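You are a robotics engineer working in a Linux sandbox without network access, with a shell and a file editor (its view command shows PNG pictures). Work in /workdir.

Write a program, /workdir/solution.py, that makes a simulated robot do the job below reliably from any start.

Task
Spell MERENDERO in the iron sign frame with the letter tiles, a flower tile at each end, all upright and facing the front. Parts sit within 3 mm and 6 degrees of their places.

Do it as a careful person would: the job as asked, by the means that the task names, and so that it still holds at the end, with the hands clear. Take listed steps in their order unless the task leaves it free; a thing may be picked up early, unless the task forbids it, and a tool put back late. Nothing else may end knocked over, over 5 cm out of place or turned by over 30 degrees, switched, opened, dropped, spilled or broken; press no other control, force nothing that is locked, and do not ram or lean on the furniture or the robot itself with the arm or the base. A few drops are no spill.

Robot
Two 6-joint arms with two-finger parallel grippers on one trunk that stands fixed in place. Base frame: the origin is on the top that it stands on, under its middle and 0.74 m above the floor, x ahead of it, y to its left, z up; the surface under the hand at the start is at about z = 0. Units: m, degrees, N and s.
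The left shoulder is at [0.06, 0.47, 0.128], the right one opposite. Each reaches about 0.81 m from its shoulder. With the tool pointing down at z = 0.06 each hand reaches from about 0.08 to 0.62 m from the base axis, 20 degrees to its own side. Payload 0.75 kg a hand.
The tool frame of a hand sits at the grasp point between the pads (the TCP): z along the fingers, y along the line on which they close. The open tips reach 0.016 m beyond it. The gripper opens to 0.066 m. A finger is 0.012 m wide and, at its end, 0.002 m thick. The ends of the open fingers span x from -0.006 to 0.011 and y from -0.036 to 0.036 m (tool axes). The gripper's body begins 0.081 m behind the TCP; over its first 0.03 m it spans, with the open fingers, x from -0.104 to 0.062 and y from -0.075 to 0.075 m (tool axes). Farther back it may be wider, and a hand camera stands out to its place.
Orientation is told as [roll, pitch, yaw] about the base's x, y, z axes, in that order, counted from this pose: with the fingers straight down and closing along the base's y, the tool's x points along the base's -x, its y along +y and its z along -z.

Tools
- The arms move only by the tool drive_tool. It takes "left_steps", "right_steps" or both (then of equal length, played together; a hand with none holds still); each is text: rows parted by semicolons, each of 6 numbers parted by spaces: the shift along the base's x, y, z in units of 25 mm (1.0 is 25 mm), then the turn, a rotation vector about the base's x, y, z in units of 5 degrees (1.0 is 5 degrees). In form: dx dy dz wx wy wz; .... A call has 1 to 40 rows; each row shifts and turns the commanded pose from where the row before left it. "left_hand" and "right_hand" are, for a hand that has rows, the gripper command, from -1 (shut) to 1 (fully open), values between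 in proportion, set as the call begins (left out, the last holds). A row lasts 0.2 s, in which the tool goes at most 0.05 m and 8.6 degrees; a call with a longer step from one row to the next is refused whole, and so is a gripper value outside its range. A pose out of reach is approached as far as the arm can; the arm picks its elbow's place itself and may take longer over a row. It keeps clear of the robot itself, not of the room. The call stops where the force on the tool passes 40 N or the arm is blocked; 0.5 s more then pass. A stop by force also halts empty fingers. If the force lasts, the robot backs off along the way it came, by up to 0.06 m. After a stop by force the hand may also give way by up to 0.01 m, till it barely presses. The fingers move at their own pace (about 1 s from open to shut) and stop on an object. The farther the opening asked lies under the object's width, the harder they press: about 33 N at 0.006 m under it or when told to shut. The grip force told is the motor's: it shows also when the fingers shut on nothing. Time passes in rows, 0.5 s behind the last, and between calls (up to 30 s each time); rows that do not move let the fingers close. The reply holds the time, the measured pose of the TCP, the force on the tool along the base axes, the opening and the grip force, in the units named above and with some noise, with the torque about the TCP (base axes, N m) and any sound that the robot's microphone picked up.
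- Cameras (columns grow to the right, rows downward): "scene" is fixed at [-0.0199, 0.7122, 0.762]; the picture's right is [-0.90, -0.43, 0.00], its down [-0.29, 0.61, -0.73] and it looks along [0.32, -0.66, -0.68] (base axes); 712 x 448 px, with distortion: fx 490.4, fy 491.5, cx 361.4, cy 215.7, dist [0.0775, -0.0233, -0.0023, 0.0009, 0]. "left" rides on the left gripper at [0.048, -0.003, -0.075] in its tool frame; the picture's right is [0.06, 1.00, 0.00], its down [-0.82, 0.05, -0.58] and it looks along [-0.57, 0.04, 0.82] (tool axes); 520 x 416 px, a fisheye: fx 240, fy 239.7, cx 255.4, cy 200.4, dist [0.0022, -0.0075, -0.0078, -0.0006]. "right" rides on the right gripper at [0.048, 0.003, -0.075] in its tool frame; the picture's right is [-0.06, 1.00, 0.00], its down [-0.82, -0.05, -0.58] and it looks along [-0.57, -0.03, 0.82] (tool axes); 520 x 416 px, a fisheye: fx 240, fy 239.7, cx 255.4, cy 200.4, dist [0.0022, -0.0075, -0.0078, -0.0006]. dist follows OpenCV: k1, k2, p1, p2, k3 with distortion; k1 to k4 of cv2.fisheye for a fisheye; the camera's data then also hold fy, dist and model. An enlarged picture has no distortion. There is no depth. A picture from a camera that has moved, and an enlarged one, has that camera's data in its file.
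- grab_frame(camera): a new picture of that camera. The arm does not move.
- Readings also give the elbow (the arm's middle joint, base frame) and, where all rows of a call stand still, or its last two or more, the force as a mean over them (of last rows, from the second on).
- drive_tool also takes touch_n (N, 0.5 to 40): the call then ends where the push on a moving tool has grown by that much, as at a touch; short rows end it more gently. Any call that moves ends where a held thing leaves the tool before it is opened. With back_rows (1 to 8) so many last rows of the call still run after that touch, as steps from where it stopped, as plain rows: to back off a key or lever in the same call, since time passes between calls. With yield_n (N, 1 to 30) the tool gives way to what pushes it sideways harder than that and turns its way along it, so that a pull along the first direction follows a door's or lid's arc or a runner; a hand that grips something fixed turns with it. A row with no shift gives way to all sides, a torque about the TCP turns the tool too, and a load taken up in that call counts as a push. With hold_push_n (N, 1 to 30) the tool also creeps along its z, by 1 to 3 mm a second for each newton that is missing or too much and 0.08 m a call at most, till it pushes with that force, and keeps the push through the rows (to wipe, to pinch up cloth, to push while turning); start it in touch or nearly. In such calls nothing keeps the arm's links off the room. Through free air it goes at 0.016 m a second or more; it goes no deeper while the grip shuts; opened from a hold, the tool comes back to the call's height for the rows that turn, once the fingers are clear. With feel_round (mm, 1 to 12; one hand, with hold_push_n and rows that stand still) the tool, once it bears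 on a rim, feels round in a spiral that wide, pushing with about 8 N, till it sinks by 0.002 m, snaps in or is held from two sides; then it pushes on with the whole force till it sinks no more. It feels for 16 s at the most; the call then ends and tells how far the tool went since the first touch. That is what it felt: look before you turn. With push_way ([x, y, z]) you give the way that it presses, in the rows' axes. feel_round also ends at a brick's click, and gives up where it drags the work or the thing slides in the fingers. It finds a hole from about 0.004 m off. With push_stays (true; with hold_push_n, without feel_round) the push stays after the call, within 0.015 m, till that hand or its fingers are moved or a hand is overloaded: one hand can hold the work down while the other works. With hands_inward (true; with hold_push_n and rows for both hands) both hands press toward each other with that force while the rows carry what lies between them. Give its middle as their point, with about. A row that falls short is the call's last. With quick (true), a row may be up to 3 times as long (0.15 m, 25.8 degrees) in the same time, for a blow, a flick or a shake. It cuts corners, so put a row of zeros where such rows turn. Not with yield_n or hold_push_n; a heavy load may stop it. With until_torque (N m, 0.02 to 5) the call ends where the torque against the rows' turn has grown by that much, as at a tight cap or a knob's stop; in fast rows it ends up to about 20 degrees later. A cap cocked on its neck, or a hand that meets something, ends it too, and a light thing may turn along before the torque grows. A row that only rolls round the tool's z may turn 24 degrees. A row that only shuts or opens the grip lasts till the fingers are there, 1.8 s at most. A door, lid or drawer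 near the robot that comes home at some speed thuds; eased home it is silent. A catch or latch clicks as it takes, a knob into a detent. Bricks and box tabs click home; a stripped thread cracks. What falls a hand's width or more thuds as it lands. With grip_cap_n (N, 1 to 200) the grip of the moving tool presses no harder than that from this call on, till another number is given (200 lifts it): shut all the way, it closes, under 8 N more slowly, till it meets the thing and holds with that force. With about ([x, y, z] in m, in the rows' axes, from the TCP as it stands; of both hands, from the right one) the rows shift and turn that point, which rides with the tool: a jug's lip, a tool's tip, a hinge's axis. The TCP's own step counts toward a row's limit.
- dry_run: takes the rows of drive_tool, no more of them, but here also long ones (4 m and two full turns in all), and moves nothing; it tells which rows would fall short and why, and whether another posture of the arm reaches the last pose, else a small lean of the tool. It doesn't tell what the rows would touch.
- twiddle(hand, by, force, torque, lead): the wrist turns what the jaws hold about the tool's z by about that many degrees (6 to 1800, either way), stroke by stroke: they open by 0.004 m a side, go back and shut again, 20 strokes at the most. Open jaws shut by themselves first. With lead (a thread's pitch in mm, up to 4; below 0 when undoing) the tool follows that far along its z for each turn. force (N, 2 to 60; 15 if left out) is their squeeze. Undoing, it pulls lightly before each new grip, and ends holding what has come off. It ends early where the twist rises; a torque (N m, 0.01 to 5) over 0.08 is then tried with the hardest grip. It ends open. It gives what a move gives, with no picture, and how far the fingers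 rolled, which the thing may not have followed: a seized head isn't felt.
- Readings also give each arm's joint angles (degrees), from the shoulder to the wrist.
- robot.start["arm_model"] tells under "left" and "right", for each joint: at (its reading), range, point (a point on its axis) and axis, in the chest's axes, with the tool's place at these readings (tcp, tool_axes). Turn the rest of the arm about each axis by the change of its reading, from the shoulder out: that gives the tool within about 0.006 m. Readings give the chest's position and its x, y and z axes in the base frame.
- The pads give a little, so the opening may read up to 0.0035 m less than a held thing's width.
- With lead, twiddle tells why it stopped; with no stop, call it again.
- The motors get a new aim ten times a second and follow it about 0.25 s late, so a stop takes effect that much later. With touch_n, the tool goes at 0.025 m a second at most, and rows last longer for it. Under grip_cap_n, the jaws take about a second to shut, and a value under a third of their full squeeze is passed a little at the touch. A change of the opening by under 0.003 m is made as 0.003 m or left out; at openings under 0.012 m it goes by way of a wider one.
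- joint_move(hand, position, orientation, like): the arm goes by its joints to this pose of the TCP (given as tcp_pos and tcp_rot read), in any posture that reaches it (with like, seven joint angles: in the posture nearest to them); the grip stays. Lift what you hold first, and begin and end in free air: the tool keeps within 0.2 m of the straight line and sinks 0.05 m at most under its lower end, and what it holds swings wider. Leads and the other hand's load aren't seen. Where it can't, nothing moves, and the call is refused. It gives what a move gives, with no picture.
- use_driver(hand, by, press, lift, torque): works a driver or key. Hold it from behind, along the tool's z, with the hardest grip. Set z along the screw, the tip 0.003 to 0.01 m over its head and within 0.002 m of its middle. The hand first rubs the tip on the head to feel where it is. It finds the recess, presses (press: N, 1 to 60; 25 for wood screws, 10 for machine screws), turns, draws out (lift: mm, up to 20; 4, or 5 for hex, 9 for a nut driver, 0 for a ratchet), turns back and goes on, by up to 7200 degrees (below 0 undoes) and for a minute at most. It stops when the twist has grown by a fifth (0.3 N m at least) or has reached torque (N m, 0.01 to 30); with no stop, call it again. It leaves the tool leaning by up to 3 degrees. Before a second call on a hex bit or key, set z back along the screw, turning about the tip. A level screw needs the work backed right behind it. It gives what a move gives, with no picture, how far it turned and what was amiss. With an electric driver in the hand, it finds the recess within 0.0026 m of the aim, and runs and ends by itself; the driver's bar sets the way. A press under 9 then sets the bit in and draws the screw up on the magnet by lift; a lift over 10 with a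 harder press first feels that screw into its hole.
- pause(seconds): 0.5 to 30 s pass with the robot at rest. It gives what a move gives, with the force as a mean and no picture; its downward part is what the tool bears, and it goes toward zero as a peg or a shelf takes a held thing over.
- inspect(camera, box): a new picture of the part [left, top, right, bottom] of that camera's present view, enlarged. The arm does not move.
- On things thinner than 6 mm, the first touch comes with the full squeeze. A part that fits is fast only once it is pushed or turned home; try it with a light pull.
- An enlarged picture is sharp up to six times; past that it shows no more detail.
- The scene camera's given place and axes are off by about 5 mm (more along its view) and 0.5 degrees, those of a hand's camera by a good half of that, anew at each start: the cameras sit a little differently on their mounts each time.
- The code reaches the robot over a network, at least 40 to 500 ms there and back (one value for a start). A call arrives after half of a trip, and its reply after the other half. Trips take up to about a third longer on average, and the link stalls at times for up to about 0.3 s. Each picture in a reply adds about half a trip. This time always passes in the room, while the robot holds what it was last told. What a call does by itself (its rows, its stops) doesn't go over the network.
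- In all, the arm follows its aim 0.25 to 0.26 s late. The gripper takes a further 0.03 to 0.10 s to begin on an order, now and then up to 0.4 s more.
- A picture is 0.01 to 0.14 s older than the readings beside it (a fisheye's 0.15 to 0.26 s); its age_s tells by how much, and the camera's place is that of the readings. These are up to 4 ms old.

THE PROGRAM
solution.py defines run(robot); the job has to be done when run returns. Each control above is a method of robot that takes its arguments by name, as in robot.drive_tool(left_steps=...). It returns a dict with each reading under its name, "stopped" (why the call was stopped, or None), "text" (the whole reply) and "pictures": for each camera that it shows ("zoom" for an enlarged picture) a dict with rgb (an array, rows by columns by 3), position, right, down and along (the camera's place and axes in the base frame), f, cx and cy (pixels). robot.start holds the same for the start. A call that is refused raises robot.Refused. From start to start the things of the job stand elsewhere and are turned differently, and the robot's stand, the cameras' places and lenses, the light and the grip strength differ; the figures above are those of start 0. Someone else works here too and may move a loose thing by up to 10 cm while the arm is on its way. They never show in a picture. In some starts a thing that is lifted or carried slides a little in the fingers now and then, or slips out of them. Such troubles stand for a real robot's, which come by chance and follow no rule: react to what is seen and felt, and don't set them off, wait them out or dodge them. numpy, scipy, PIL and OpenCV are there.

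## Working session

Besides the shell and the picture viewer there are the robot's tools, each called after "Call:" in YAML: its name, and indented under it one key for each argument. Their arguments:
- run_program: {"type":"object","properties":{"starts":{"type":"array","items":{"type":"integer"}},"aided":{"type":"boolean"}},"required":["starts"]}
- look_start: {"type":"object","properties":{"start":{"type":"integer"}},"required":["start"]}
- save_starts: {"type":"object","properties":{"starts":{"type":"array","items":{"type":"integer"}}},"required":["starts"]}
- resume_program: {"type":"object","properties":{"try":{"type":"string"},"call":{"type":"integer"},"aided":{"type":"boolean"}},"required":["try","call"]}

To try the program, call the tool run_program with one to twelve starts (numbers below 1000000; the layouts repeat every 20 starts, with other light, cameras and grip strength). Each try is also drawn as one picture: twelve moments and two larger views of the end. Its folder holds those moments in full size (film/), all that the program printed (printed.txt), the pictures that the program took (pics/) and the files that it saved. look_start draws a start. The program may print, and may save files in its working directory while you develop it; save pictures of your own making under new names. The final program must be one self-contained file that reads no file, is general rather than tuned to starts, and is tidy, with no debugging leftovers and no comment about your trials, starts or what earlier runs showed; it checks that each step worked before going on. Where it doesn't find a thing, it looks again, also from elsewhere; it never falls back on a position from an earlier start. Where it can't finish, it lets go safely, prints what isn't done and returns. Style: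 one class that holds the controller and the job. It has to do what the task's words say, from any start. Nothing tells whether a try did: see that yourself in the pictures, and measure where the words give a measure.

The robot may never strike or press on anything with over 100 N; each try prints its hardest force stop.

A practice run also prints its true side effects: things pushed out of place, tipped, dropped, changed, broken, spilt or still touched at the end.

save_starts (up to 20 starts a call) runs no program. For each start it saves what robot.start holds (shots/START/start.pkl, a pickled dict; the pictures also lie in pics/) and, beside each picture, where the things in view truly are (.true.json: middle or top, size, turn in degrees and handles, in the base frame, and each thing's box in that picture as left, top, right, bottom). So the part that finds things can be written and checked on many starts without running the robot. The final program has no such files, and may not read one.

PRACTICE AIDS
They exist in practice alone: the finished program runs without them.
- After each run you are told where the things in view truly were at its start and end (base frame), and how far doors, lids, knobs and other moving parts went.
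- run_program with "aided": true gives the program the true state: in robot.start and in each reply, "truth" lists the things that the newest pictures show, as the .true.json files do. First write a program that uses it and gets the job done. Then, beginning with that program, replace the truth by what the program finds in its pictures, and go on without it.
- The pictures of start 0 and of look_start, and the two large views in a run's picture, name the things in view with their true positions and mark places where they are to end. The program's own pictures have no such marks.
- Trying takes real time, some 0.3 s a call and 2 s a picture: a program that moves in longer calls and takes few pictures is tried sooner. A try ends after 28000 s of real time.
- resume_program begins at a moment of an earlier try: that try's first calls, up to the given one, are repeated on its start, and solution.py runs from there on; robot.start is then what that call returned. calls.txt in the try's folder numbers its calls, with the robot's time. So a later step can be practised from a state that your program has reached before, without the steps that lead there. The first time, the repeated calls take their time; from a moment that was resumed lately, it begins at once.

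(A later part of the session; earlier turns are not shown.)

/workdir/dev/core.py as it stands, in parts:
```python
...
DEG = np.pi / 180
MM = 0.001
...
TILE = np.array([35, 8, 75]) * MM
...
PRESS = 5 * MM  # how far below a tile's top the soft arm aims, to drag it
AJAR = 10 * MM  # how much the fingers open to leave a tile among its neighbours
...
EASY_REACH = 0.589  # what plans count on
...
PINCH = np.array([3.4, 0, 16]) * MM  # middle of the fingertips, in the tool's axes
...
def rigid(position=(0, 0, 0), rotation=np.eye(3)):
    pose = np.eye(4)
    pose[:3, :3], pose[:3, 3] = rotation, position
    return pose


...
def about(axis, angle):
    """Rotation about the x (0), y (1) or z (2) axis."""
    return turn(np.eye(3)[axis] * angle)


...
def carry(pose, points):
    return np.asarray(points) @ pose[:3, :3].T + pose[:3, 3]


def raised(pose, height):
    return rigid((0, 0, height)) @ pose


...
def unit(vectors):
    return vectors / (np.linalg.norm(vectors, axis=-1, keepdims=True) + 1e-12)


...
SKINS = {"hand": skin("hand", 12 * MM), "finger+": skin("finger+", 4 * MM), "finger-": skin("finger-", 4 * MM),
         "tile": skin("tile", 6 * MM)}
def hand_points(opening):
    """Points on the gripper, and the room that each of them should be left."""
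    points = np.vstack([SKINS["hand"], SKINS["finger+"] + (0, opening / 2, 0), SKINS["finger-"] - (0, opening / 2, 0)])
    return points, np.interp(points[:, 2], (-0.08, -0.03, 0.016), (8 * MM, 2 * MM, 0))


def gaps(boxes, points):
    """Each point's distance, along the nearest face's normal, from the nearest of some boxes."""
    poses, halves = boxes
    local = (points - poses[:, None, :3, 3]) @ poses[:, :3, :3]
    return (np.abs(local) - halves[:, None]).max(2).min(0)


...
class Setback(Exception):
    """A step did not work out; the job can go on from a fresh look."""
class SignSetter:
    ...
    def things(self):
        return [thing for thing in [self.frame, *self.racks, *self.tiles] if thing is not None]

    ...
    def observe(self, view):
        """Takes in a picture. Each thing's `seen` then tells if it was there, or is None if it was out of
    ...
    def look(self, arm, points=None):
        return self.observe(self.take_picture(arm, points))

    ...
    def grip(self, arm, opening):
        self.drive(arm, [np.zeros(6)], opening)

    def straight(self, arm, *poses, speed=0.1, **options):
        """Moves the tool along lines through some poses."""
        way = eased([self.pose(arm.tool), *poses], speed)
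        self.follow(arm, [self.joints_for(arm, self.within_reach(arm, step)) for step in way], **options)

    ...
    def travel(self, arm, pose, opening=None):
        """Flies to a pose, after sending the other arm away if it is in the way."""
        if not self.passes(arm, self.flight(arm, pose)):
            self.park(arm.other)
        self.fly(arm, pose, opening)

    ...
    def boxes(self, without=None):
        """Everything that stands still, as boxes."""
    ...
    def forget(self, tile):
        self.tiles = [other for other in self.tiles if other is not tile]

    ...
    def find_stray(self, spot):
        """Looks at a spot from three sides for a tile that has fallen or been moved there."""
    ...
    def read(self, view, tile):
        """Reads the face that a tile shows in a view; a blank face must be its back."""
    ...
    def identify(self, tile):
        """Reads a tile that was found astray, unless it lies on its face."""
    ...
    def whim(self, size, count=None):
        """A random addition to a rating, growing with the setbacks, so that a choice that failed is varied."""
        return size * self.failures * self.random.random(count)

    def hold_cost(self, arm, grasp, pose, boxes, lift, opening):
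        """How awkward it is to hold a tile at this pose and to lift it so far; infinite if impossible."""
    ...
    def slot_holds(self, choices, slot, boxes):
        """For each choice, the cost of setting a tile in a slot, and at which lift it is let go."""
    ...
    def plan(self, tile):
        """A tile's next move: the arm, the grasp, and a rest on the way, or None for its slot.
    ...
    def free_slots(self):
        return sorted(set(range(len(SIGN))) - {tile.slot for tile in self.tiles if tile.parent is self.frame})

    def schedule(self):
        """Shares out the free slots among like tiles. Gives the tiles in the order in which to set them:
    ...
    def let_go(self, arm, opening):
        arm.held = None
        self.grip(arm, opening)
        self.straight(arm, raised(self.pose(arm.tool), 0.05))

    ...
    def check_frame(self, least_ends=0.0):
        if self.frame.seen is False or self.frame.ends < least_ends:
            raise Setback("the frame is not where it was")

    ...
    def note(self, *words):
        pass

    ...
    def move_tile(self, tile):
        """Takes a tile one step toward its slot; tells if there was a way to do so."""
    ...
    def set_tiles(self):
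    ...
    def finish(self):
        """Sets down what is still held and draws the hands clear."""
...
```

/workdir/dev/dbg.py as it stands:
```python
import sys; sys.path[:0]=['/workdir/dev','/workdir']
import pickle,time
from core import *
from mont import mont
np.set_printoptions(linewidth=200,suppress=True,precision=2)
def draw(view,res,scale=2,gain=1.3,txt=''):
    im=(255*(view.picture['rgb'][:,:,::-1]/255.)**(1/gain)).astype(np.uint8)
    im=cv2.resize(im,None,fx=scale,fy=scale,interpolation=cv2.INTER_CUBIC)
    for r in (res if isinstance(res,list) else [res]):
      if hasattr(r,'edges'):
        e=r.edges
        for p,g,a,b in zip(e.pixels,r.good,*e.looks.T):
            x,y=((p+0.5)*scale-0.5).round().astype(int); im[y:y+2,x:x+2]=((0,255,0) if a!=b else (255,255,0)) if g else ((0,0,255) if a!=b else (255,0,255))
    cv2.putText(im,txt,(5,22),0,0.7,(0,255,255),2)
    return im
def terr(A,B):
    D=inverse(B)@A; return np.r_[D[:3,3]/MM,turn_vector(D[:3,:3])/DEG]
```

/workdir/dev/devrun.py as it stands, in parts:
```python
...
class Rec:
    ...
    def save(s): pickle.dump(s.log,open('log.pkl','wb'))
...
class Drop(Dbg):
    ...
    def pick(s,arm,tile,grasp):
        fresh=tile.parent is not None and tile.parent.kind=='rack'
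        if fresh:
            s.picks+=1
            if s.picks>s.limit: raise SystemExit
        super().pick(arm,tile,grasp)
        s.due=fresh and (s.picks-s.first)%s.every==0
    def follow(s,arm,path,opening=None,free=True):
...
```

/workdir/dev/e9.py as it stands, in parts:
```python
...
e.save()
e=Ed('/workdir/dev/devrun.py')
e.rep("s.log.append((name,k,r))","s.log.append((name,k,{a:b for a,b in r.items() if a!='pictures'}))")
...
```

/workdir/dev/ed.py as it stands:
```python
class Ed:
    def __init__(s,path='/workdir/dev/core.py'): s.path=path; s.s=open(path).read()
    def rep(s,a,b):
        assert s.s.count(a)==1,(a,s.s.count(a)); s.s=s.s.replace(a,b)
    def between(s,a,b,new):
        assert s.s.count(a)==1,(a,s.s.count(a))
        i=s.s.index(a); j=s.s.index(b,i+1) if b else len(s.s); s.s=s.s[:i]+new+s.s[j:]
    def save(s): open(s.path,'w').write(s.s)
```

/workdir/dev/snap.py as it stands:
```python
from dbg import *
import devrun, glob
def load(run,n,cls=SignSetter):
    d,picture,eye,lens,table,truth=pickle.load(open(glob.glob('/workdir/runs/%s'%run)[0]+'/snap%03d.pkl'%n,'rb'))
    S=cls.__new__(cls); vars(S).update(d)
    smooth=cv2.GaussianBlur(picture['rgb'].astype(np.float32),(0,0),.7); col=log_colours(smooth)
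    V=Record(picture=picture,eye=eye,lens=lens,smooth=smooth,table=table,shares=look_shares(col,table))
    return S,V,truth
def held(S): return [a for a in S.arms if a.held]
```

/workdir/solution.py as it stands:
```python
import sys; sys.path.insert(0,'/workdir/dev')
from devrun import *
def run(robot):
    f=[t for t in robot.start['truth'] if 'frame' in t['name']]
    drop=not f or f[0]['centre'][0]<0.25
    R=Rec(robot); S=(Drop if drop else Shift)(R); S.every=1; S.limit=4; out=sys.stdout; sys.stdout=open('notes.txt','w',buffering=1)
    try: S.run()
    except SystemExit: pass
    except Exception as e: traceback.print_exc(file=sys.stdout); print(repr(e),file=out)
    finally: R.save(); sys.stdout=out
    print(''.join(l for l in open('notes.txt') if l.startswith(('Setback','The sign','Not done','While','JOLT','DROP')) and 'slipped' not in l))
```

```bash
cd /workdir; grep "load True" runs/01[1-9]_*/notes.txt | sed 's/\[ */[/g' | awk '{s=$0; sub(/.*slid \[/,"",s); t=s; sub(/\].*/,"",s); sub(/.*\[/,"",t); sub(/\].*/,"",t); split(s,a," "); if (a[1]^2+a[3]^2>25 || t^2>49) print substr($0,6,110)}' | head -50; ls runs | sed 's/.*start//' | sort -n | uniq | tr '\n' ' '
```

```text
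013_start10/notes.txt:c382/110 load True 0.99 0.96 slid [-1.94  0.78 -5.62] [-1.18] 
013_start6/notes.txt:c162/51 load True 0.98 0.89 slid [1.2   -0.35 -12.33] [0.84] 
013_start6/notes.txt:c315/95 load True 0.91 0.77 slid [1.16  0.21 -4.89] [-0.66] 
014_start113/notes.txt:c332/99 load True 0.99 0.95 slid [0.52 -0.27 -5.86] [-0.33] 
016_start125/notes.txt:c742/292 load True 0.97 0.98 slid [0.07  0.5  -5.67] [0.79] 
018_start143/notes.txt:c238/85 load True 0.91 0.82 slid [1.78  0.22 -8.39] [-2.13] 
018_start143/notes.txt:c264/93 load True 0.79 0.63 slid [8.79  0.82 -1.46] [-0.49] 
018_start143/notes.txt:c342/115 load True 0.92 0.85 slid [1.4   0.7  -5.24] [-0.19] 
018_start144/notes.txt:c259/80 load True 0.8 0.45 slid [-0.39  0.61  7.36] [4.66] 
018_start144/notes.txt:c280/86 load True 0.79 0.5 slid [2.09 0.4  5.65] [5.52] 
018_start146/notes.txt:c337/109 load True 0.51 0.75 slid [-1.17   0.45 -10.57] [1.76] 
018_start161/notes.txt:c165/53 load True 1.0 1.0 slid [-0.01  0.12 -5.07] [-0.77] 
0 1 2 3 4 5 6 8 9 10 11 12 100 101 103 104 105 107 113 114 115 116 117 118 120 122 125 128 129 131 141 143 144 146 147 150 154 159 161 168 172 1000 1001 1002 1003 1004 1005 1006 1007 1008 1014 1017 1019 
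```

```bash
cd /workdir/dev; cp core.py core_bak7.py; cat > e17.py <<'E'
from ed import Ed
e=Ed()
e.rep('''def rim_points(kind''','''def has_room(tool, opening, boxes):
    """Whether the gripper, at a pose and so far open, keeps clear of some boxes."""
    points, room = hand_points(opening)
    return (gaps(boxes, carry(tool, points)) > room + 0.5 * MM).all()


def rim_points(kind''')
e.between('''    def hold_cost(self''','''    def slot_holds(self''','''    def hold_cost(self, arm, grasp, pose, boxes, lift, openings):
        """How awkward it is to hold a tile at this pose and to lift it so far; infinite if impossible.

        The fingers need room for one of the openings, if possible the first.
        """
        tool = pose @ grasp.tool
        if tool[2, 2] > -grasp.dip or abs(tool[2, 1]) > 0.6:
            return np.inf
        strain = self.strain(arm, tool, grasp.reach)
        strain = max(strain, self.strain(arm, raised(tool, lift), grasp.reach)) if strain < np.inf else strain
        for rank, opening in enumerate(openings):
            if strain < np.inf and has_room(tool, opening, boxes):
                return grasp.cost + strain + 8 * rank
        return np.inf

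    def holds(self, choices, pose, boxes):
        """For each choice of arm and grasp, the cost of taking up or putting down a tile at this pose."""
        return np.array([self.hold_cost(arm, grasp, pose, boxes, 0.03, (grasp.opening, grasp.ajar))
                         for arm, grasp in choices])

''')
e.rep('''HOVER - lifts[k], grasp.width + AJAR)''','''HOVER - lifts[k], [grasp.ajar])''')
e.rep('''self.let_go(arm, arm.grasp.width + AJAR)''','''self.let_go(arm, arm.grasp.ajar)''')
e.rep('''opening=min(width + 34 * MM, 58 * MM), reach=EASY_REACH''','''opening=min(width + 34 * MM, 58 * MM), ajar=width + AJAR, reach=EASY_REACH''')
e.rep('''AJAR = 10 * MM  # how much the fingers open to leave a tile among its neighbours''','''AJAR = 10 * MM  # how much the fingers open round a tile where there is little room''')
e.rep('''        self.travel(arm, rigid(0.045 * way_out) @ tool, grasp.opening)
''','''        opening = grasp.opening if has_room(tool, grasp.opening, self.boxes(without=tile)) else grasp.ajar
        self.travel(arm, rigid(0.045 * way_out) @ tool, opening)
''')
e.rep('''            self.grip(arm, grasp.opening)
            raise Setback("the fingers missed''','''            self.grip(arm, opening)
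            raise Setback("the fingers missed''')
e.between('''    def drag(self, tile):''','''    def check_frame(self''','''    def way_into_open(self, tile):
        """The short, level shift that takes a fallen tile farthest from other things."""
        pose, obstacles, options = self.pose(tile), self.obstacles(tile), []
        for bearing in np.arange(0, 360, 20) * DEG:
            shift = about(2, bearing) @ (0.05, 0, 0)
            room = np.array([gaps(obstacles, carry(pose, SKINS["tile"]) + share * shift) for share in (0.3, 0.6, 1)])
            remoteness = np.linalg.norm(pose[:3, 3] + shift - (0.3, 0, 0))
            merit = room.clip(0, 0.04).mean() + 2 * min(room.min(), 0) - 0.05 * remoteness
            options.append((merit + self.whim(0.002), shift))
        return max(options, key=lambda option: option[0])[1]

    def stroke(self, start, shift, boxes):
        """An arm, and its first and last pose, to move the shut fingertips from a point by a shift; or None."""
        options = []
        for arm, yaw, lean in product(self.arms, np.arange(0, 360, 30) * DEG, np.array([0, 20, 40]) * DEG):
            rotation = about(2, yaw) @ about(1, np.pi - lean)
            ends = [rigid(place - rotation @ PINCH, rotation) for place in (start, start + shift)]
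            strain = max(self.strain(arm, raised(end, 0.04)) + self.strain(arm, end) for end in ends)
            if strain < np.inf and all(has_room(end, 0, boxes) for end in ends):
                options.append((strain + lean, (arm, *ends)))
        return min(options, key=lambda option: option[0])[1] if options else None

    def drag(self, tile):
        """Moves a tile that lies too near other things into the open, with the shut fingertips:
        from behind its edge if they have room there, else by pressing on it."""
        pose, shift = self.pose(tile), self.way_into_open(tile)
        body = carry(pose, SKINS["tile"])
        back = (pose[:3, 3] - body) @ unit(shift)
        rim = body[back > back.max() - 8 * MM, 2].max()
        behind = np.r_[(pose[:3, 3] - (back.max() + 10 * MM) * unit(shift))[:2], rim - 5 * MM]
        top = carry(pose, (0, np.copysign(TILE[1] / 2, pose[2, 1]), 0))
        for start, press in ((behind, 0), (top, PRESS)):
            stroke = self.stroke(start, shift, self.boxes(without=tile))
            self.note('drag', press, stroke is not None, start / MM, shift / MM)
            if stroke:
                arm, first, last = stroke
                self.travel(arm, raised(first, 0.04), 0)
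                self.look(arm)
                self.straight(arm, raised(first, 0.008))
                self.straight(arm, raised(first, -press), speed=0.03, free=False)
                self.forget(tile)
                self.straight(arm, raised(last, -press), speed=0.03, free=False)
                self.straight(arm, raised(self.pose(arm.tool), 0.05), free=False)
                self.find_stray(top + 0.7 * shift)
                return

''')
e.rep('''            if abs(self.pose(tile)[2, 1]) > 0.8 and not any(arm.held for arm in self.arms):
                self.drag(tile)
''','')
e.between('''    def set_tiles(self):''','''    def finish(self):''','''    def set_tiles(self):
        """Sets every tile for which there is a way; if there is none, frees those that lie awkwardly."""
        free = self.free_slots()
        for tile in list(self.tiles):
            for _ in range(3):
                if tile.letter or not self.move_tile(tile):
                    break
                self.identify(tile)
        for tile in self.schedule():
            for _ in range(6):
                if tile.parent is self.frame or not self.move_tile(tile):
                    break
        if self.free_slots() == free and not any(arm.held for arm in self.arms):
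            for tile in list(self.tiles):
                if abs(self.pose(tile)[2, 1]) > 0.7 and self.plan(tile) is None:
                    self.drag(tile)
        if self.free_slots():
            raise Setback("some tiles were not found, or could not be brought to their slots")

''')
e.rep('''        direct = self.slot_holds(choices, tile.slot if tile.letter else self.free_slots()[0], boxes)[0]
''','''        direct = self.slot_holds(choices, tile.slot if tile.letter else self.free_slots()[0], boxes)[0]
''')
e.save()
E
python3 e17.py; python3 - <<'E'
import re
s=open('/workdir/dev/devrun.py').read()
s=s.replace("""            if s.picks>s.limit: raise SystemExit
""","").replace("s.due=fresh and (s.picks-s.first)%s.every==0","s.due=fresh and (s.picks-s.first)%s.every==0 and s.picks<=s.limit")
open('/workdir/dev/devrun.py','w').write(s)
E
cat > t37.py <<'E'
from snap import *
import time
for run,n in [('019_start154',66),('019_start154',91),('019_start159',34),('019_start159',114),('019_start172',74),('019_start172',110),('019_start159',234)]:
    S,V,T=load(run,n); S.observe(V)
    for tile in S.tiles:
        if tile.parent is None:
            P=S.pose(tile); tile.letter=None; t=time.time(); m=S.plan(tile)
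            print(run,n,P[:3,3].round(3),P[2,:3].round(2),'plan',m is not None,round(time.time()-t,1))
            if abs(P[2,1])>.7:
                class Stop(Exception): pass
                def tr(*a): raise Stop
                S.travel=tr; S.note=lambda *w: print('    ',*w)
                try: S.drag(tile)
                except Stop: pass
E
python3 t37.py
```

```text
019_start154 66 [ 0.2  -0.42  0.02] [ 0.16 -0.99  0.02] plan False 0.1
     drag 0 False [ 172.43 -461.55   22.83] [25.  43.3  0. ]
     drag 0.005 True [ 196.44 -418.99   25.55] [25.  43.3  0. ]
019_start154 91 [ 0.23 -0.37  0.01] [0.45 0.89 0.01] plan True 7.3
     drag 0 False [ 186.7 -403.1   19.7] [38.3  32.14  0.  ]
     drag 0.005 True [ 224.9  -369.29   16.94] [38.3  32.14  0.  ]
019_start159 34 [0.3  0.22 0.02] [-0.01 -1.    0.05] plan False 0.3
     drag 0 True [294.2  195.06  22.32] [ 8.68 49.24  0.  ]
019_start159 114 [0.36 0.23 0.04] [0.02 0.23 0.97] plan True 5.7
019_start159 114 [0.31 0.27 0.01] [ 0.57 -0.82  0.06] plan True 12.0
     drag 0 True [327.82 230.25  24.86] [-25.   43.3   0. ]
019_start172 74 [ 0.28 -0.41  0.03] [1.   0.   0.01] plan False 0.1
019_start172 110 [ 0.28 -0.41  0.03] [-1.   -0.    0.01] plan False 0.1
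019_start172 110 [0.34 0.25 0.02] [-1.  0. -0.] plan False 0.1
019_start159 234 [0.31 0.27 0.01] [ 0.56 -0.83  0.02] plan False 0.2
     drag 0 True [313.27 234.73  22.88] [-8.68 49.24  0.  ]
019_start159 234 [ 0.35 -0.21  0.  ] [ 0.   -1.   -0.01] plan True 5.1
     drag 0 True [ 359.8  -256.89    3.46] [-8.68 49.24  0.  ]
```

```bash
cd /workdir; ls; ls dev | head -100; wc -l dev/core.py solution.py; cat dev/build.py
```

```text
__pycache__
dev
mont.py
pics
runs
shots
solution.py
start0
tab.py
__pycache__
build.py
core.py
core_bak1.py
core_bak2.py
core_bak3.py
core_bak4.py
core_bak5.py
core_bak6.py
core_bak7.py
dbg.py
devrun.py
e10.py
e11.py
e12.py
e13.py
e14.py
e15.py
e16.py
e17.py
e6.py
e7.py
e8.py
e9.py
ed.py
edit1.py
edit2.py
edit3.py
edit4.py
edit5.py
ffit.py
find.py
fit.py
geo.pkl
geo1.pkl
kin.py
lag.py
lib.py
lines.py
m1.pkl
nt.sh
redo.py
rfit.py
show.py
snap.py
sol_drop.py
sol_test.py
sol_v1.py
t1.py
t10.py
t11.py
t12.py
t13.py
t14.py
t15.py
t16.py
t17.py
t18.py
t19.py
t2.py
t20.py
t21.py
t22.py
t23.py
t24.py
t25.py
t26.py
t27.py
t28.py
t29.py
t3.py
t30.py
t31.py
t32.py
t33.py
t34.py
t35.py
t36.py
t37.py
t4.py
t5.py
t6.py
t7.py
unseen.py
  1893 dev/core.py
    11 solution.py
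  1904 total
import re, ast, sys
lines=open('/workdir/dev/core.py').read().split('\n')
out=[l for l in lines if 'self.note(' not in l and not l.endswith('# dev')]
s='\n'.join(out).replace('''    def note(self, *words):
        pass

''','').rstrip()+'''


def run(robot):
    SignSetter(robot).run()
'''
ast.parse(s)
open('/workdir/solution.py','w').write(s)
for k,l in enumerate(s.split('\n'),1):
    if len(l)>120: print(k,len(l),l)
# names that are assigned but never read
tree=ast.parse(s)
for f in ast.walk(tree):
    if isinstance(f,ast.FunctionDef):
        st={n.id for n in ast.walk(f) if isinstance(n,ast.Name) and isinstance(n.ctx,ast.Store)}|{a.arg for a in f.args.args}
        ld={n.id for n in ast.walk(f) if isinstance(n,ast.Name) and isinstance(n.ctx,ast.Load)}
        if st-ld-{'_','self'}: print('unused in',f.name,st-ld-{'_','self'})
names=[n.name for n in ast.walk(tree) if isinstance(n,(ast.FunctionDef,ast.ClassDef))]+[t.id for n in tree.body if isinstance(n,ast.Assign) for t in ast.walk(n.targets[0]) if isinstance(t,ast.Name)]+[a.asname or a.name for n in tree.body if isinstance(n,(ast.Import,ast.ImportFrom)) for a in n.names]
for n in names:
    if len(re.findall(r'\b%s\b'%n,s))<2 and n!='__init__': print('unused name',n)
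print(len(s.split('\n')),'lines')
```

```bash
cd /workdir; sed -n 1,420p dev/core.py
```

```text
"""Spells MERENDERO, between two flower tiles, in the iron sign frame.

The arms read their own pose only roughly, so the job is steered by sight: edge
models of the frame, racks, tiles and fingers are fitted to every picture, and one
Kalman filter holds the poses of all things together with the errors of the arms
and cameras. Units are metres and radians.
"""
from collections import Counter
from itertools import islice, product
from types import SimpleNamespace as Record

import cv2
import numpy as np
from scipy.linalg import block_diag
from scipy import ndimage
from scipy.optimize import least_squares, linear_sum_assignment
from scipy.spatial import ConvexHull
from scipy.spatial.distance import cdist
from scipy.spatial.transform import Rotation

SIGN = "*MERENDERO*"
DEG = np.pi / 180
MM = 0.001

# Tiles, frame and racks share one convention: x in reading direction, front at -y, z up.
TILE = np.array([35, 8, 75]) * MM
FOOT = np.array([0, 0, -TILE[2] / 2])
CORNERS = np.array(list(product((-0.5, 0.5), repeat=3))) * TILE
PITCH = 40 * MM
SLOT_FLOOR = 28 * MM
RACK_SIZE = np.array([164, 133, 17]) * MM
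FRAME_SIZE = np.array([468, 80, 22]) * MM
RACK_PLACES = [(x * MM, y * MM, 41.5 * MM) for y in (-50, 50) for x in (-52, 0, 52)]

# Log brightness and two log colour ratios against the table top: means, then spreads.
LOOKS = {
    "table": (0.0, 0.0, 0.0, 0.25, 0.035, 0.045),
    "base": (-0.2, 0.39, 0.07, 0.3, 0.06, 0.08),
    "rack": (0.25, 0.24, 0.07, 0.3, 0.04, 0.06),
    "tile": (0.4, 0.12, -0.14, 0.25, 0.045, 0.06),
    "dark": (-1.1, 0.11, -0.2, 0.42, 0.09, 0.09),
}
BLUE_PRINT = (-0.6, -0.18, -0.75, 0.25, 0.15, 0.14)
TABLE, BASE, RACK, WHITE, DARK, UNKNOWN = range(6)

CELL = 5 * MM
TABLE_GRID = np.moveaxis(np.mgrid[-0.03:0.7:CELL, -0.7:0.7:CELL, 0:1][..., 0], 0, -1)

LOOKOUTS = [(0.25, 0.25, 20), (0.15, 0.28, 15), (0.2, 0.42, 60), (0.32, 0.33, 45)]  # x, |y| and inward turn of a hand
CRUISE = 0.14  # height above which the hand and its load travel
HOVER = 51 * MM  # lift, from its seat, at which a tile is just clear of the slot's mouth
ENTERED = 37 * MM  # lift below which a tile must be inside the slot
LEAD_IN = 1.3 * MM  # the mouth is bevelled at the front only, so tiles enter this far forward
FEELING = np.array([(0, 0), (0, 0), (0, 1), (-2, 0), (2, 0), (0, -1), (-3.5, 0.5), (3.5, 0.5)]) * MM  # aims, try by try
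PRESS = 5 * MM  # how far below a tile's top the soft arm aims, to drag it
AJAR = 10 * MM  # how much the fingers open round a tile where there is little room
REACH = 0.595  # farthest distance of the wrist from the shoulder
EASY_REACH = 0.589  # what plans count on
UPPER_ARM, FOREARM, HAND = 0.3059, 0.3, 0.1997
ELBOW_SET = 11.22 * DEG
JOINT_RANGE = np.array([[-120, -70, 30, -100, 8, -171], [120, 66, 165, 100, 122, 171]]) * DEG
FULL_OPENING = 66 * MM
PINCH = np.array([3.4, 0, 16]) * MM  # middle of the fingertips, in the tool's axes


# ---------------------------------------------------------------- poses

def rigid(position=(0, 0, 0), rotation=np.eye(3)):
    pose = np.eye(4)
    pose[:3, :3], pose[:3, 3] = rotation, position
    return pose


def turn(vector):
    return cv2.Rodrigues(np.asarray(vector, float))[0]


def turn_vector(rotation):
    return Rotation.from_matrix(rotation).as_rotvec()


def about(axis, angle):
    """Rotation about the x (0), y (1) or z (2) axis."""
    return turn(np.eye(3)[axis] * angle)


def nudge(twist):
    return rigid(twist[:3], turn(twist[3:]))


def inverse(pose):
    return rigid(-pose[:3, 3] @ pose[:3, :3], pose[:3, :3].T)


def adjoint(pose):
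    """Takes a twist in a pose's own axes to the axes in which the pose is given."""
    rotation = pose[:3, :3]
    return np.block([[rotation, np.cross(pose[:3, 3], rotation.T).T], [np.zeros((3, 3)), rotation]])


def carry(pose, points):
    return np.asarray(points) @ pose[:3, :3].T + pose[:3, 3]


def raised(pose, height):
    return rigid((0, 0, height)) @ pose


def eased(poses, speed):
    """Poses one row apart along a way through some poses, with a gentle start and end."""
    turns = [turn_vector(a[:3, :3].T @ b[:3, :3]) for a, b in zip(poses, poses[1:])]
    shifts = np.diff([pose[:3, 3] for pose in poses], axis=0)
    marks = np.cumsum(np.r_[0, np.maximum(np.linalg.norm(shifts, axis=1), 0.3 * np.linalg.norm(turns, axis=1)) + 1e-9])
    count = int(marks[-1] / (0.2 * speed)) + 2
    paces = np.minimum(np.minimum(np.arange(count) + 1.5, count - np.arange(count)), 3)
    way = []
    for mark in np.interp(np.cumsum(paces) / paces.sum() * marks[-1], marks, np.arange(len(poses))):
        k = min(int(mark), len(turns) - 1)
        way.append(rigid(poses[k][:3, 3] + (mark - k) * shifts[k], poses[k][:3, :3] @ turn((mark - k) * turns[k])))
    return way


def unit(vectors):
    return vectors / (np.linalg.norm(vectors, axis=-1, keepdims=True) + 1e-12)


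def spread(shift, angle):
    """Six standard deviations from millimetres and degrees, each one value or three."""
    return np.r_[np.ones(3) * shift * MM, np.ones(3) * angle * DEG]


HALF_TURN = rigid(rotation=about(2, np.pi))
UPENDED = rigid(rotation=about(1, np.pi))

# Doubts about a thing's pose.
ON_TABLE = spread((18, 18, 0.2), (0.05, 0.05, 4))
IN_SLOT = spread((0.5, 0.5, 0.3), (0.8, 0.3, 0.8))
STRAY = spread(2, 4)
IN_RACK = spread((0.5, 0.5, 0.1), (0.7, 0.3, 0.7))


def levelled(pose):
    """The nearest pose at which a tile lies or stands on the table."""
    axis = np.abs(pose[2, :3]).argmax()
    righting = np.cross(pose[:3, axis], (0, 0, np.sign(pose[2, axis])))
    rotation = turn(unit(righting) * np.arcsin(np.linalg.norm(righting))) @ pose[:3, :3]
    return rigid(np.r_[pose[:2, 3], TILE[axis] / 2], rotation)


def on_table(pose):
    """Doubts about a tile that has been put on the table at this pose."""
    upright = np.abs(pose[2, :3])
    return spread(1.5 - 1.4 * upright, 0.2 + 1.5 * upright)


# ---------------------------------------------------------------- arm geometry

WOBBLE = spread(1, 0.2)  # the part of a hand's pose error that no calibration explains


# A joint stops short of its aim by a weighted sum of lag_terms; first guesses of the weights.
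LAG = np.array([[0, 0, 0.15, 0], [0, -1.25, 0.2, 0.7], [0, -0.5, 0.25, 0],
                [0, -0.3, 0.15, 0], [0, -0.6, 0.18, 0], [0, 0, 0.17, 0]]) * DEG
LAG_SPREAD = np.outer([0.4, 1, 1, 0.6, 0.6, 0.5], [0.15, 0.4, 0.12, 0.15]) * DEG
JITTER = 0.7 * MM  # scatter of the wrist round its aim


def lag_terms(levers, heading):
    return np.c_[np.ones(6), levers, heading, heading * np.abs(levers)]


def wobble_kept(change):
    """The share of that error which is still the same after the joints have changed by so much."""
    return np.exp(-np.linalg.norm(change) / (40 * DEG) - 0.002)


def read_pose(reply, name):
    angles = Rotation.from_euler("xyz", reply[name + "_tcp_rot"], degrees=True)
    return rigid(reply[name + "_tcp_pos"], angles.as_matrix() * (-1, 1, -1))


def link_poses(shoulder, q):
    """Poses of the upper arm, the forearm and the tool; the links run along their z."""
    upper = rigid(shoulder, about(2, q[0]) @ about(1, q[1] + ELBOW_SET))
    fore = upper @ rigid((0, 0, UPPER_ARM), about(1, q[2] - ELBOW_SET))
    wrist = fore @ rigid((0, 0, FOREARM), about(2, q[3]) @ about(1, q[4]) @ about(2, q[5]))
    return upper, fore, wrist @ rigid((0, 0, HAND))


def tool_pose(shoulder, q):
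    return link_poses(shoulder, q)[2]


def joint_angles(shoulder, tool):
    """Elbow-up joint angles for a tool pose; the arm is straight where it falls short."""
    wrist = tool[:3, 3] - HAND * tool[:3, 2] - shoulder
    span = min(np.linalg.norm(wrist), UPPER_ARM + FOREARM - 1e-6)
    waist = np.arctan2(wrist[1], wrist[0])
    lean = np.arctan2(np.hypot(*wrist[:2]), wrist[2]) - np.arccos(
        np.clip((UPPER_ARM ** 2 + span ** 2 - FOREARM ** 2) / (2 * UPPER_ARM * span), -1, 1))
    bend = np.arccos(np.clip((span ** 2 - UPPER_ARM ** 2 - FOREARM ** 2) / (2 * UPPER_ARM * FOREARM), -1, 1))
    rest = (about(2, waist) @ about(1, lean + bend)).T @ tool[:3, :3]
    return np.array([waist, lean - ELBOW_SET, bend + ELBOW_SET, np.arctan2(rest[1, 2], rest[0, 2]),
                     np.arccos(np.clip(rest[2, 2], -1, 1)), np.arctan2(rest[2, 1], -rest[2, 0])])


def joint_twists(shoulder, q):
    """The twist about the base's origin that each joint gives the tool, one to a column."""
    upper, fore, tool = link_poses(shoulder, q)
    wrist = carry(tool, (0, 0, -HAND))
    axes = np.array([(0, 0, 1), upper[:3, 1], fore[:3, 1], fore[:3, 2],
                     fore[:3, :3] @ about(2, q[3])[:, 1], tool[:3, 2]])
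    return np.c_[np.cross([shoulder, shoulder, fore[:3, 3], wrist, wrist, wrist], axes), axes].T


def rows_between(shoulder, first, last):
    """Rows for drive_tool that take the command from one set of joint angles to another."""
    a, b = tool_pose(shoulder, first), tool_pose(shoulder, last)
    row = np.r_[(b[:3, 3] - a[:3, 3]) / 0.025, turn_vector(b[:3, :3] @ a[:3, :3].T) / (5 * DEG)]
    if np.linalg.norm(row[:3]) < 1.95 and np.linalg.norm(row[3:]) < 1.68:
        return [row]
    return rows_between(shoulder, first, (first + last) / 2) + rows_between(shoulder, (first + last) / 2, last)


def arm_balls(shoulder, q):
    """Centres and radii of balls that enclose an arm and its load."""
    upper, fore, tool = link_poses(shoulder, q)
    along = np.outer(np.linspace(0, 0.3, 6), (0, 0, 1))
    hand = [(0, 0, -0.16), (-0.025, 0, -0.1), (0, 0, -0.03), (0, 0, 0.04)]
    return np.vstack([carry(upper, along), carry(fore, along), carry(tool, hand)]), np.r_[[0.06] * 13, 0.11, 0.06, 0.05]


def gravity_levers(shoulder, q):
    """Measures, up to about 1, of the weight that each joint bears."""
    _, fore, tool = link_poses(shoulder, q)
    places = [fore[:3, 3], carry(fore, (0, 0, FOREARM / 2)), carry(tool, (-0.015, 0, -0.6 * HAND))]
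    borne = np.array([[0, 0.8, 0, 0, 0, 0], [0, 0.8, 1.6, 0, 0, 0], [0, 1, 2, 12, 12, 12]])
    wrenches = np.c_[np.tile((0, 0, -1), (3, 1)), np.cross(places, (0, 0, -1))]
    return (wrenches @ joint_twists(shoulder, q) * borne).sum(0)


# ---------------------------------------------------------------- shapes

def block(x, y, z):
    return [(a, b, c) for a in x for b in y for c in z]


def solid(corners, look, rounding=0.0, edges=True, top=1.0, side=0.7):
    """A convex body from corners in millimetres, with points along its edges.

    top and side are the expected brightness of its upward and its upright faces.
    """
    corners = np.array(corners, float) * MM
    hull = ConvexHull(corners)
    lines = []
    for a, neighbours in enumerate(hull.neighbors):
        for k, b in enumerate(neighbours):
            normals = hull.equations[[a, b], :3]
            if edges and b > a and normals[0] @ normals[1] < 0.995:
                start, end = corners[np.delete(hull.simplices[a], k)]
                count = max(1, int(np.linalg.norm(end - start) / MM) - 1)
                along = (np.arange(count)[:, None] + 1) / (count + 1)
                rest = np.r_[unit(end - start), normals.ravel(), rounding * MM, len(lines)]
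                lines.append(np.c_[start + along * (end - start), np.tile(rest, (count, 1))])
    planes = np.unique(hull.equations.round(6), axis=0)
    return Record(planes=planes, lines=lines, look=look, shade=(top, side), corners=corners)


def shape(*solids):
    """Solids packed for ray casting. A row of `rim` holds a point on an edge, the edge's
    direction, the normals of its two faces, its rounding and its number."""
    planes = np.tile([0, 0, 0, -1.0], (len(solids), 20, 1))
    for packed, body in zip(planes, solids):
        packed[:len(body.planes)] = body.planes
    lines = [line for body in solids for line in body.lines]
    rim = np.vstack([np.c_[line[:, :-1], np.full(len(line), k)] for k, line in enumerate(lines)] or [np.zeros((0, 14))])
    bounds = np.array([(body.corners.min(0), body.corners.max(0)) for body in solids])
    return Record(planes=planes, faces=[len(body.planes) for body in solids], rim=rim, bounds=bounds,
                  corners=[body.corners for body in solids],
                  looks=[body.look for body in solids], shades=[body.shade for body in solids])


def frame_shape():
    solids = [solid(block((-233.3, 233.3), (-39.3, 39.3), (0, 22)), BASE, 3.5, side=0.85),
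              solid(block((-222, 222), (-11.8, 11.8), (22, 28)), DARK, 1.5, top=0.7),
              solid(block((-220, 220), (-4.6, 4.6), (27, 28.1)), DARK, edges=False, top=0.35),
              solid(block((-222, 222), (4.6, 7.6), (28, 72)), DARK, 1),
              solid(block((-222, 222), (-7.6, -4.6), (28, 31.3)), DARK, top=0.7)]
    for x in (np.arange(len(SIGN) + 1) - len(SIGN) / 2) * PITCH / MM:
        rib = block((x - 2, x + 2), (-4.6, 4.6), (28, 67)) + block([x], (-4.6, 4.6), [70])
        flange = block((x - 4.5, x + 4.5), (-7.6, -4.6), (30, 67)) + block((x - 4.5, x + 4.5), [-7.6], [70.2])
        solids += [solid(rib, DARK), solid(flange, DARK)]
    return shape(*solids)


def tile_shape():
    """A tile; the borders of the blue bands on its front count as edges 12 to 15, looking into the bands."""
    form = shape(solid(CORNERS / MM, WHITE, 1.1, side=0.8))
    for line, (z, way) in enumerate(((33.7, -1), (26.9, 1), (-26.9, -1), (-33.7, 1)), 12):
        border = [(x * MM, -TILE[1] / 2, z * MM, 1, 0, 0, 0, -1, 0, 0, 1, way, 0, line) for x in range(-15, 16)]
        form.rim = np.vstack([form.rim, border])
    return form


def finger_shape(side):
    """A finger whose pad lies at y = 0; only its front part has a known outline."""
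    waist = block((-14.8, 15.1), (3.6, 18.2), [-20])
    front = block((-1.8, 8.6), [0], [16]) + waist
    back = waist + block((-23, 20), (5.5, 29), [-41]) + block((-30, 23), (7, 29), (-50, -72))
    parts = [solid(np.array(front) * (1, side, 1), DARK, side=1.0),
             solid(np.array(back) * (1, side, 1), UNKNOWN, edges=False)]
    parts[0].lines = [line for line in parts[0].lines if line[:, 2].max() > -15 * MM]
    return shape(*parts)


def bulk(*blocks):
    """Bodies that hide things, but whose outline is not used."""
    return shape(*[solid(block(*sides), UNKNOWN, edges=False) for sides in blocks])


SHAPES = {
    "frame": frame_shape(),
    "rack": shape(solid(block(*np.outer(RACK_SIZE / MM, (-0.5, 0.5)) + [[0], [0], [RACK_SIZE[2] / MM / 2]]), RACK, 1)),
    "tile": tile_shape(),
    "table": shape(solid(block((-60, 680), (-720, 720), (-20, 0)), TABLE, edges=False)),
    "finger+": finger_shape(1),
    "finger-": finger_shape(-1),
    "hand": bulk(((-30, 30), (-76, 76), (-100, -72)), ((38, 61), (-12, 12), (-94, -71)),
                 ((-118, -55), (-27, 27), (-145, -90)), ((-55, 35), (-35, 35), (-225, -100))),
    "link": bulk(((-35, 35), (-40, 40), (-20, 325))),
    "foot": bulk(((-105, 105), (-105, 105), (0, 25)), ((-65, 65), (-65, 65), (0, 160))),
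    "mast": bulk(((-50, 50), (-50, 50), (0, 70)), ((-60, 25), (-25, 25), (0, 900))),
}


FRAME_BOXES = np.array([[(-234, -40, 0), (234, 40, 22)], [(-222, -12, 22), (222, 12, 28)],
                        [(-222, -7.6, 28), (222, 7.6, 72)]]) * MM


def skin(kind, spacing):
    """Points spread over the faces of a shape."""
    points = []
    for corners in SHAPES[kind].corners:
        for a, b, c in corners[ConvexHull(corners).simplices]:
            shares = np.linspace(0, 1, int(max(np.linalg.norm([a - b, b - c, c - a], axis=1)) / spacing) + 2)
            points += [a + u * (b - a) + v * (c - a) for u in shares for v in shares if u + v < 1.001]
    points = np.array(points)
    return points[np.unique(np.round(points / spacing), axis=0, return_index=True)[1]]


SKINS = {"hand": skin("hand", 12 * MM), "finger+": skin("finger+", 4 * MM), "finger-": skin("finger-", 4 * MM),
         "tile": skin("tile", 6 * MM)}


def hand_points(opening):
    """Points on the gripper, and the room that each of them should be left."""
    points = np.vstack([SKINS["hand"], SKINS["finger+"] + (0, opening / 2, 0), SKINS["finger-"] - (0, opening / 2, 0)])
    return points, np.interp(points[:, 2], (-0.08, -0.03, 0.016), (8 * MM, 2 * MM, 0))


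def gaps(boxes, points):
    """Each point's distance, along the nearest face's normal, from the nearest of some boxes."""
    poses, halves = boxes
    local = (points - poses[:, None, :3, 3]) @ poses[:, :3, :3]
    return (np.abs(local) - halves[:, None]).max(2).min(0)


def has_room(tool, opening, boxes):
    """Whether the gripper, at a pose and so far open, keeps clear of some boxes."""
    points, room = hand_points(opening)
    return (gaps(boxes, carry(tool, points)) > room + 0.5 * MM).all()


def rim_points(kind, pose, origin, focal, owner):
    """Points, some pixels apart, on the edges that a shape turns toward a camera."""
    rim = SHAPES[kind].rim
    rays = rim[:, :3] - carry(inverse(pose), origin)
    distances = np.linalg.norm(rays, axis=1)
    sides = np.cross(unit(rays), rim[:, 3:6])
    facing = np.c_[(rays * rim[:, 6:9]).sum(1), (rays * rim[:, 9:12]).sum(1)] < 0
    lengths = np.linalg.norm(sides, axis=1) * MM * focal / distances
    outward = rim[:, 6:9] + rim[:, 9:12]
    sides = unit(sides) * np.sign((sides * outward).sum(1))[:, None]
    points = rim[:, :3] + rim[:, 12:13] * (np.where(facing.all(1)[:, None], unit(outward), sides) - outward)
    crosswise = (kind == "frame") & (np.abs(rim[:, 3]) < 0.5)
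    narrow = (kind == "tile") & (np.abs(rim[:, 4]) > 0.5)
    rotation = pose[:3, :3].T
    edges = Record(points=carry(pose, points), rays=unit(rays) @ rotation, distances=distances,
                   sides=sides @ rotation, directions=rim[:, 3:6] @ rotation, owners=np.full(len(rim), owner),
                   lines=rim[:, 13].astype(int) + 1000 * owner, narrow=narrow,
                   printed=(kind == "tile") & (rim[:, 13] >= 12),
                   ends=crosswise & (np.abs(rim[:, 0]) > 0.23) | (kind == "tile") & (np.abs(rim[:, 3]) > 0.5),
                   repeated=crosswise & (np.abs(rim[:, 0]) < 0.21))
    steps = np.where(narrow, 2, 1) * lengths
    return subset(edges, facing.any(1) & (np.diff(np.cumsum(steps) // 5, prepend=0) > 0))


def subset(columns, chosen):
    return Record(**{name: column[chosen] for name, column in vars(columns).items()})


def joined(parts):
    return Record(**{name: np.concatenate([vars(part)[name] for part in parts]) for name in vars(parts[0])})


def cast_rays(scene, origin, rays):
    """Distance, solid (-1 for none) and face normal at which each ray first hits."""
    depth, body, normal = np.full(len(rays), np.inf), np.full(len(rays), -1), np.zeros((len(rays), 3))
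    offsets = scene.centres - origin
    ahead = rays @ offsets.T
    near = (offsets ** 2).sum(1) - np.maximum(ahead, 0) ** 2 < scene.radii ** 2
    for k in np.flatnonzero(near.any(0)):
        planes, which = scene.planes[k], np.flatnonzero(near[:, k])
        slope = rays[which] @ planes[:, :3].T
        reach = -(planes[:, :3] @ origin + planes[:, 3]) / np.where(np.abs(slope) < 1e-12, 1e-12, slope)
        entries = np.where(slope < 0, reach, -np.inf)
        entry = entries.max(1)
        hit = (entry > 0) & (entry < np.where(slope < 0, np.inf, reach).min(1)) & (entry < depth[which])
        depth[which[hit]], body[which[hit]] = entry[hit], k
        normal[which[hit]] = planes[entries[hit].argmax(1), :3]
```

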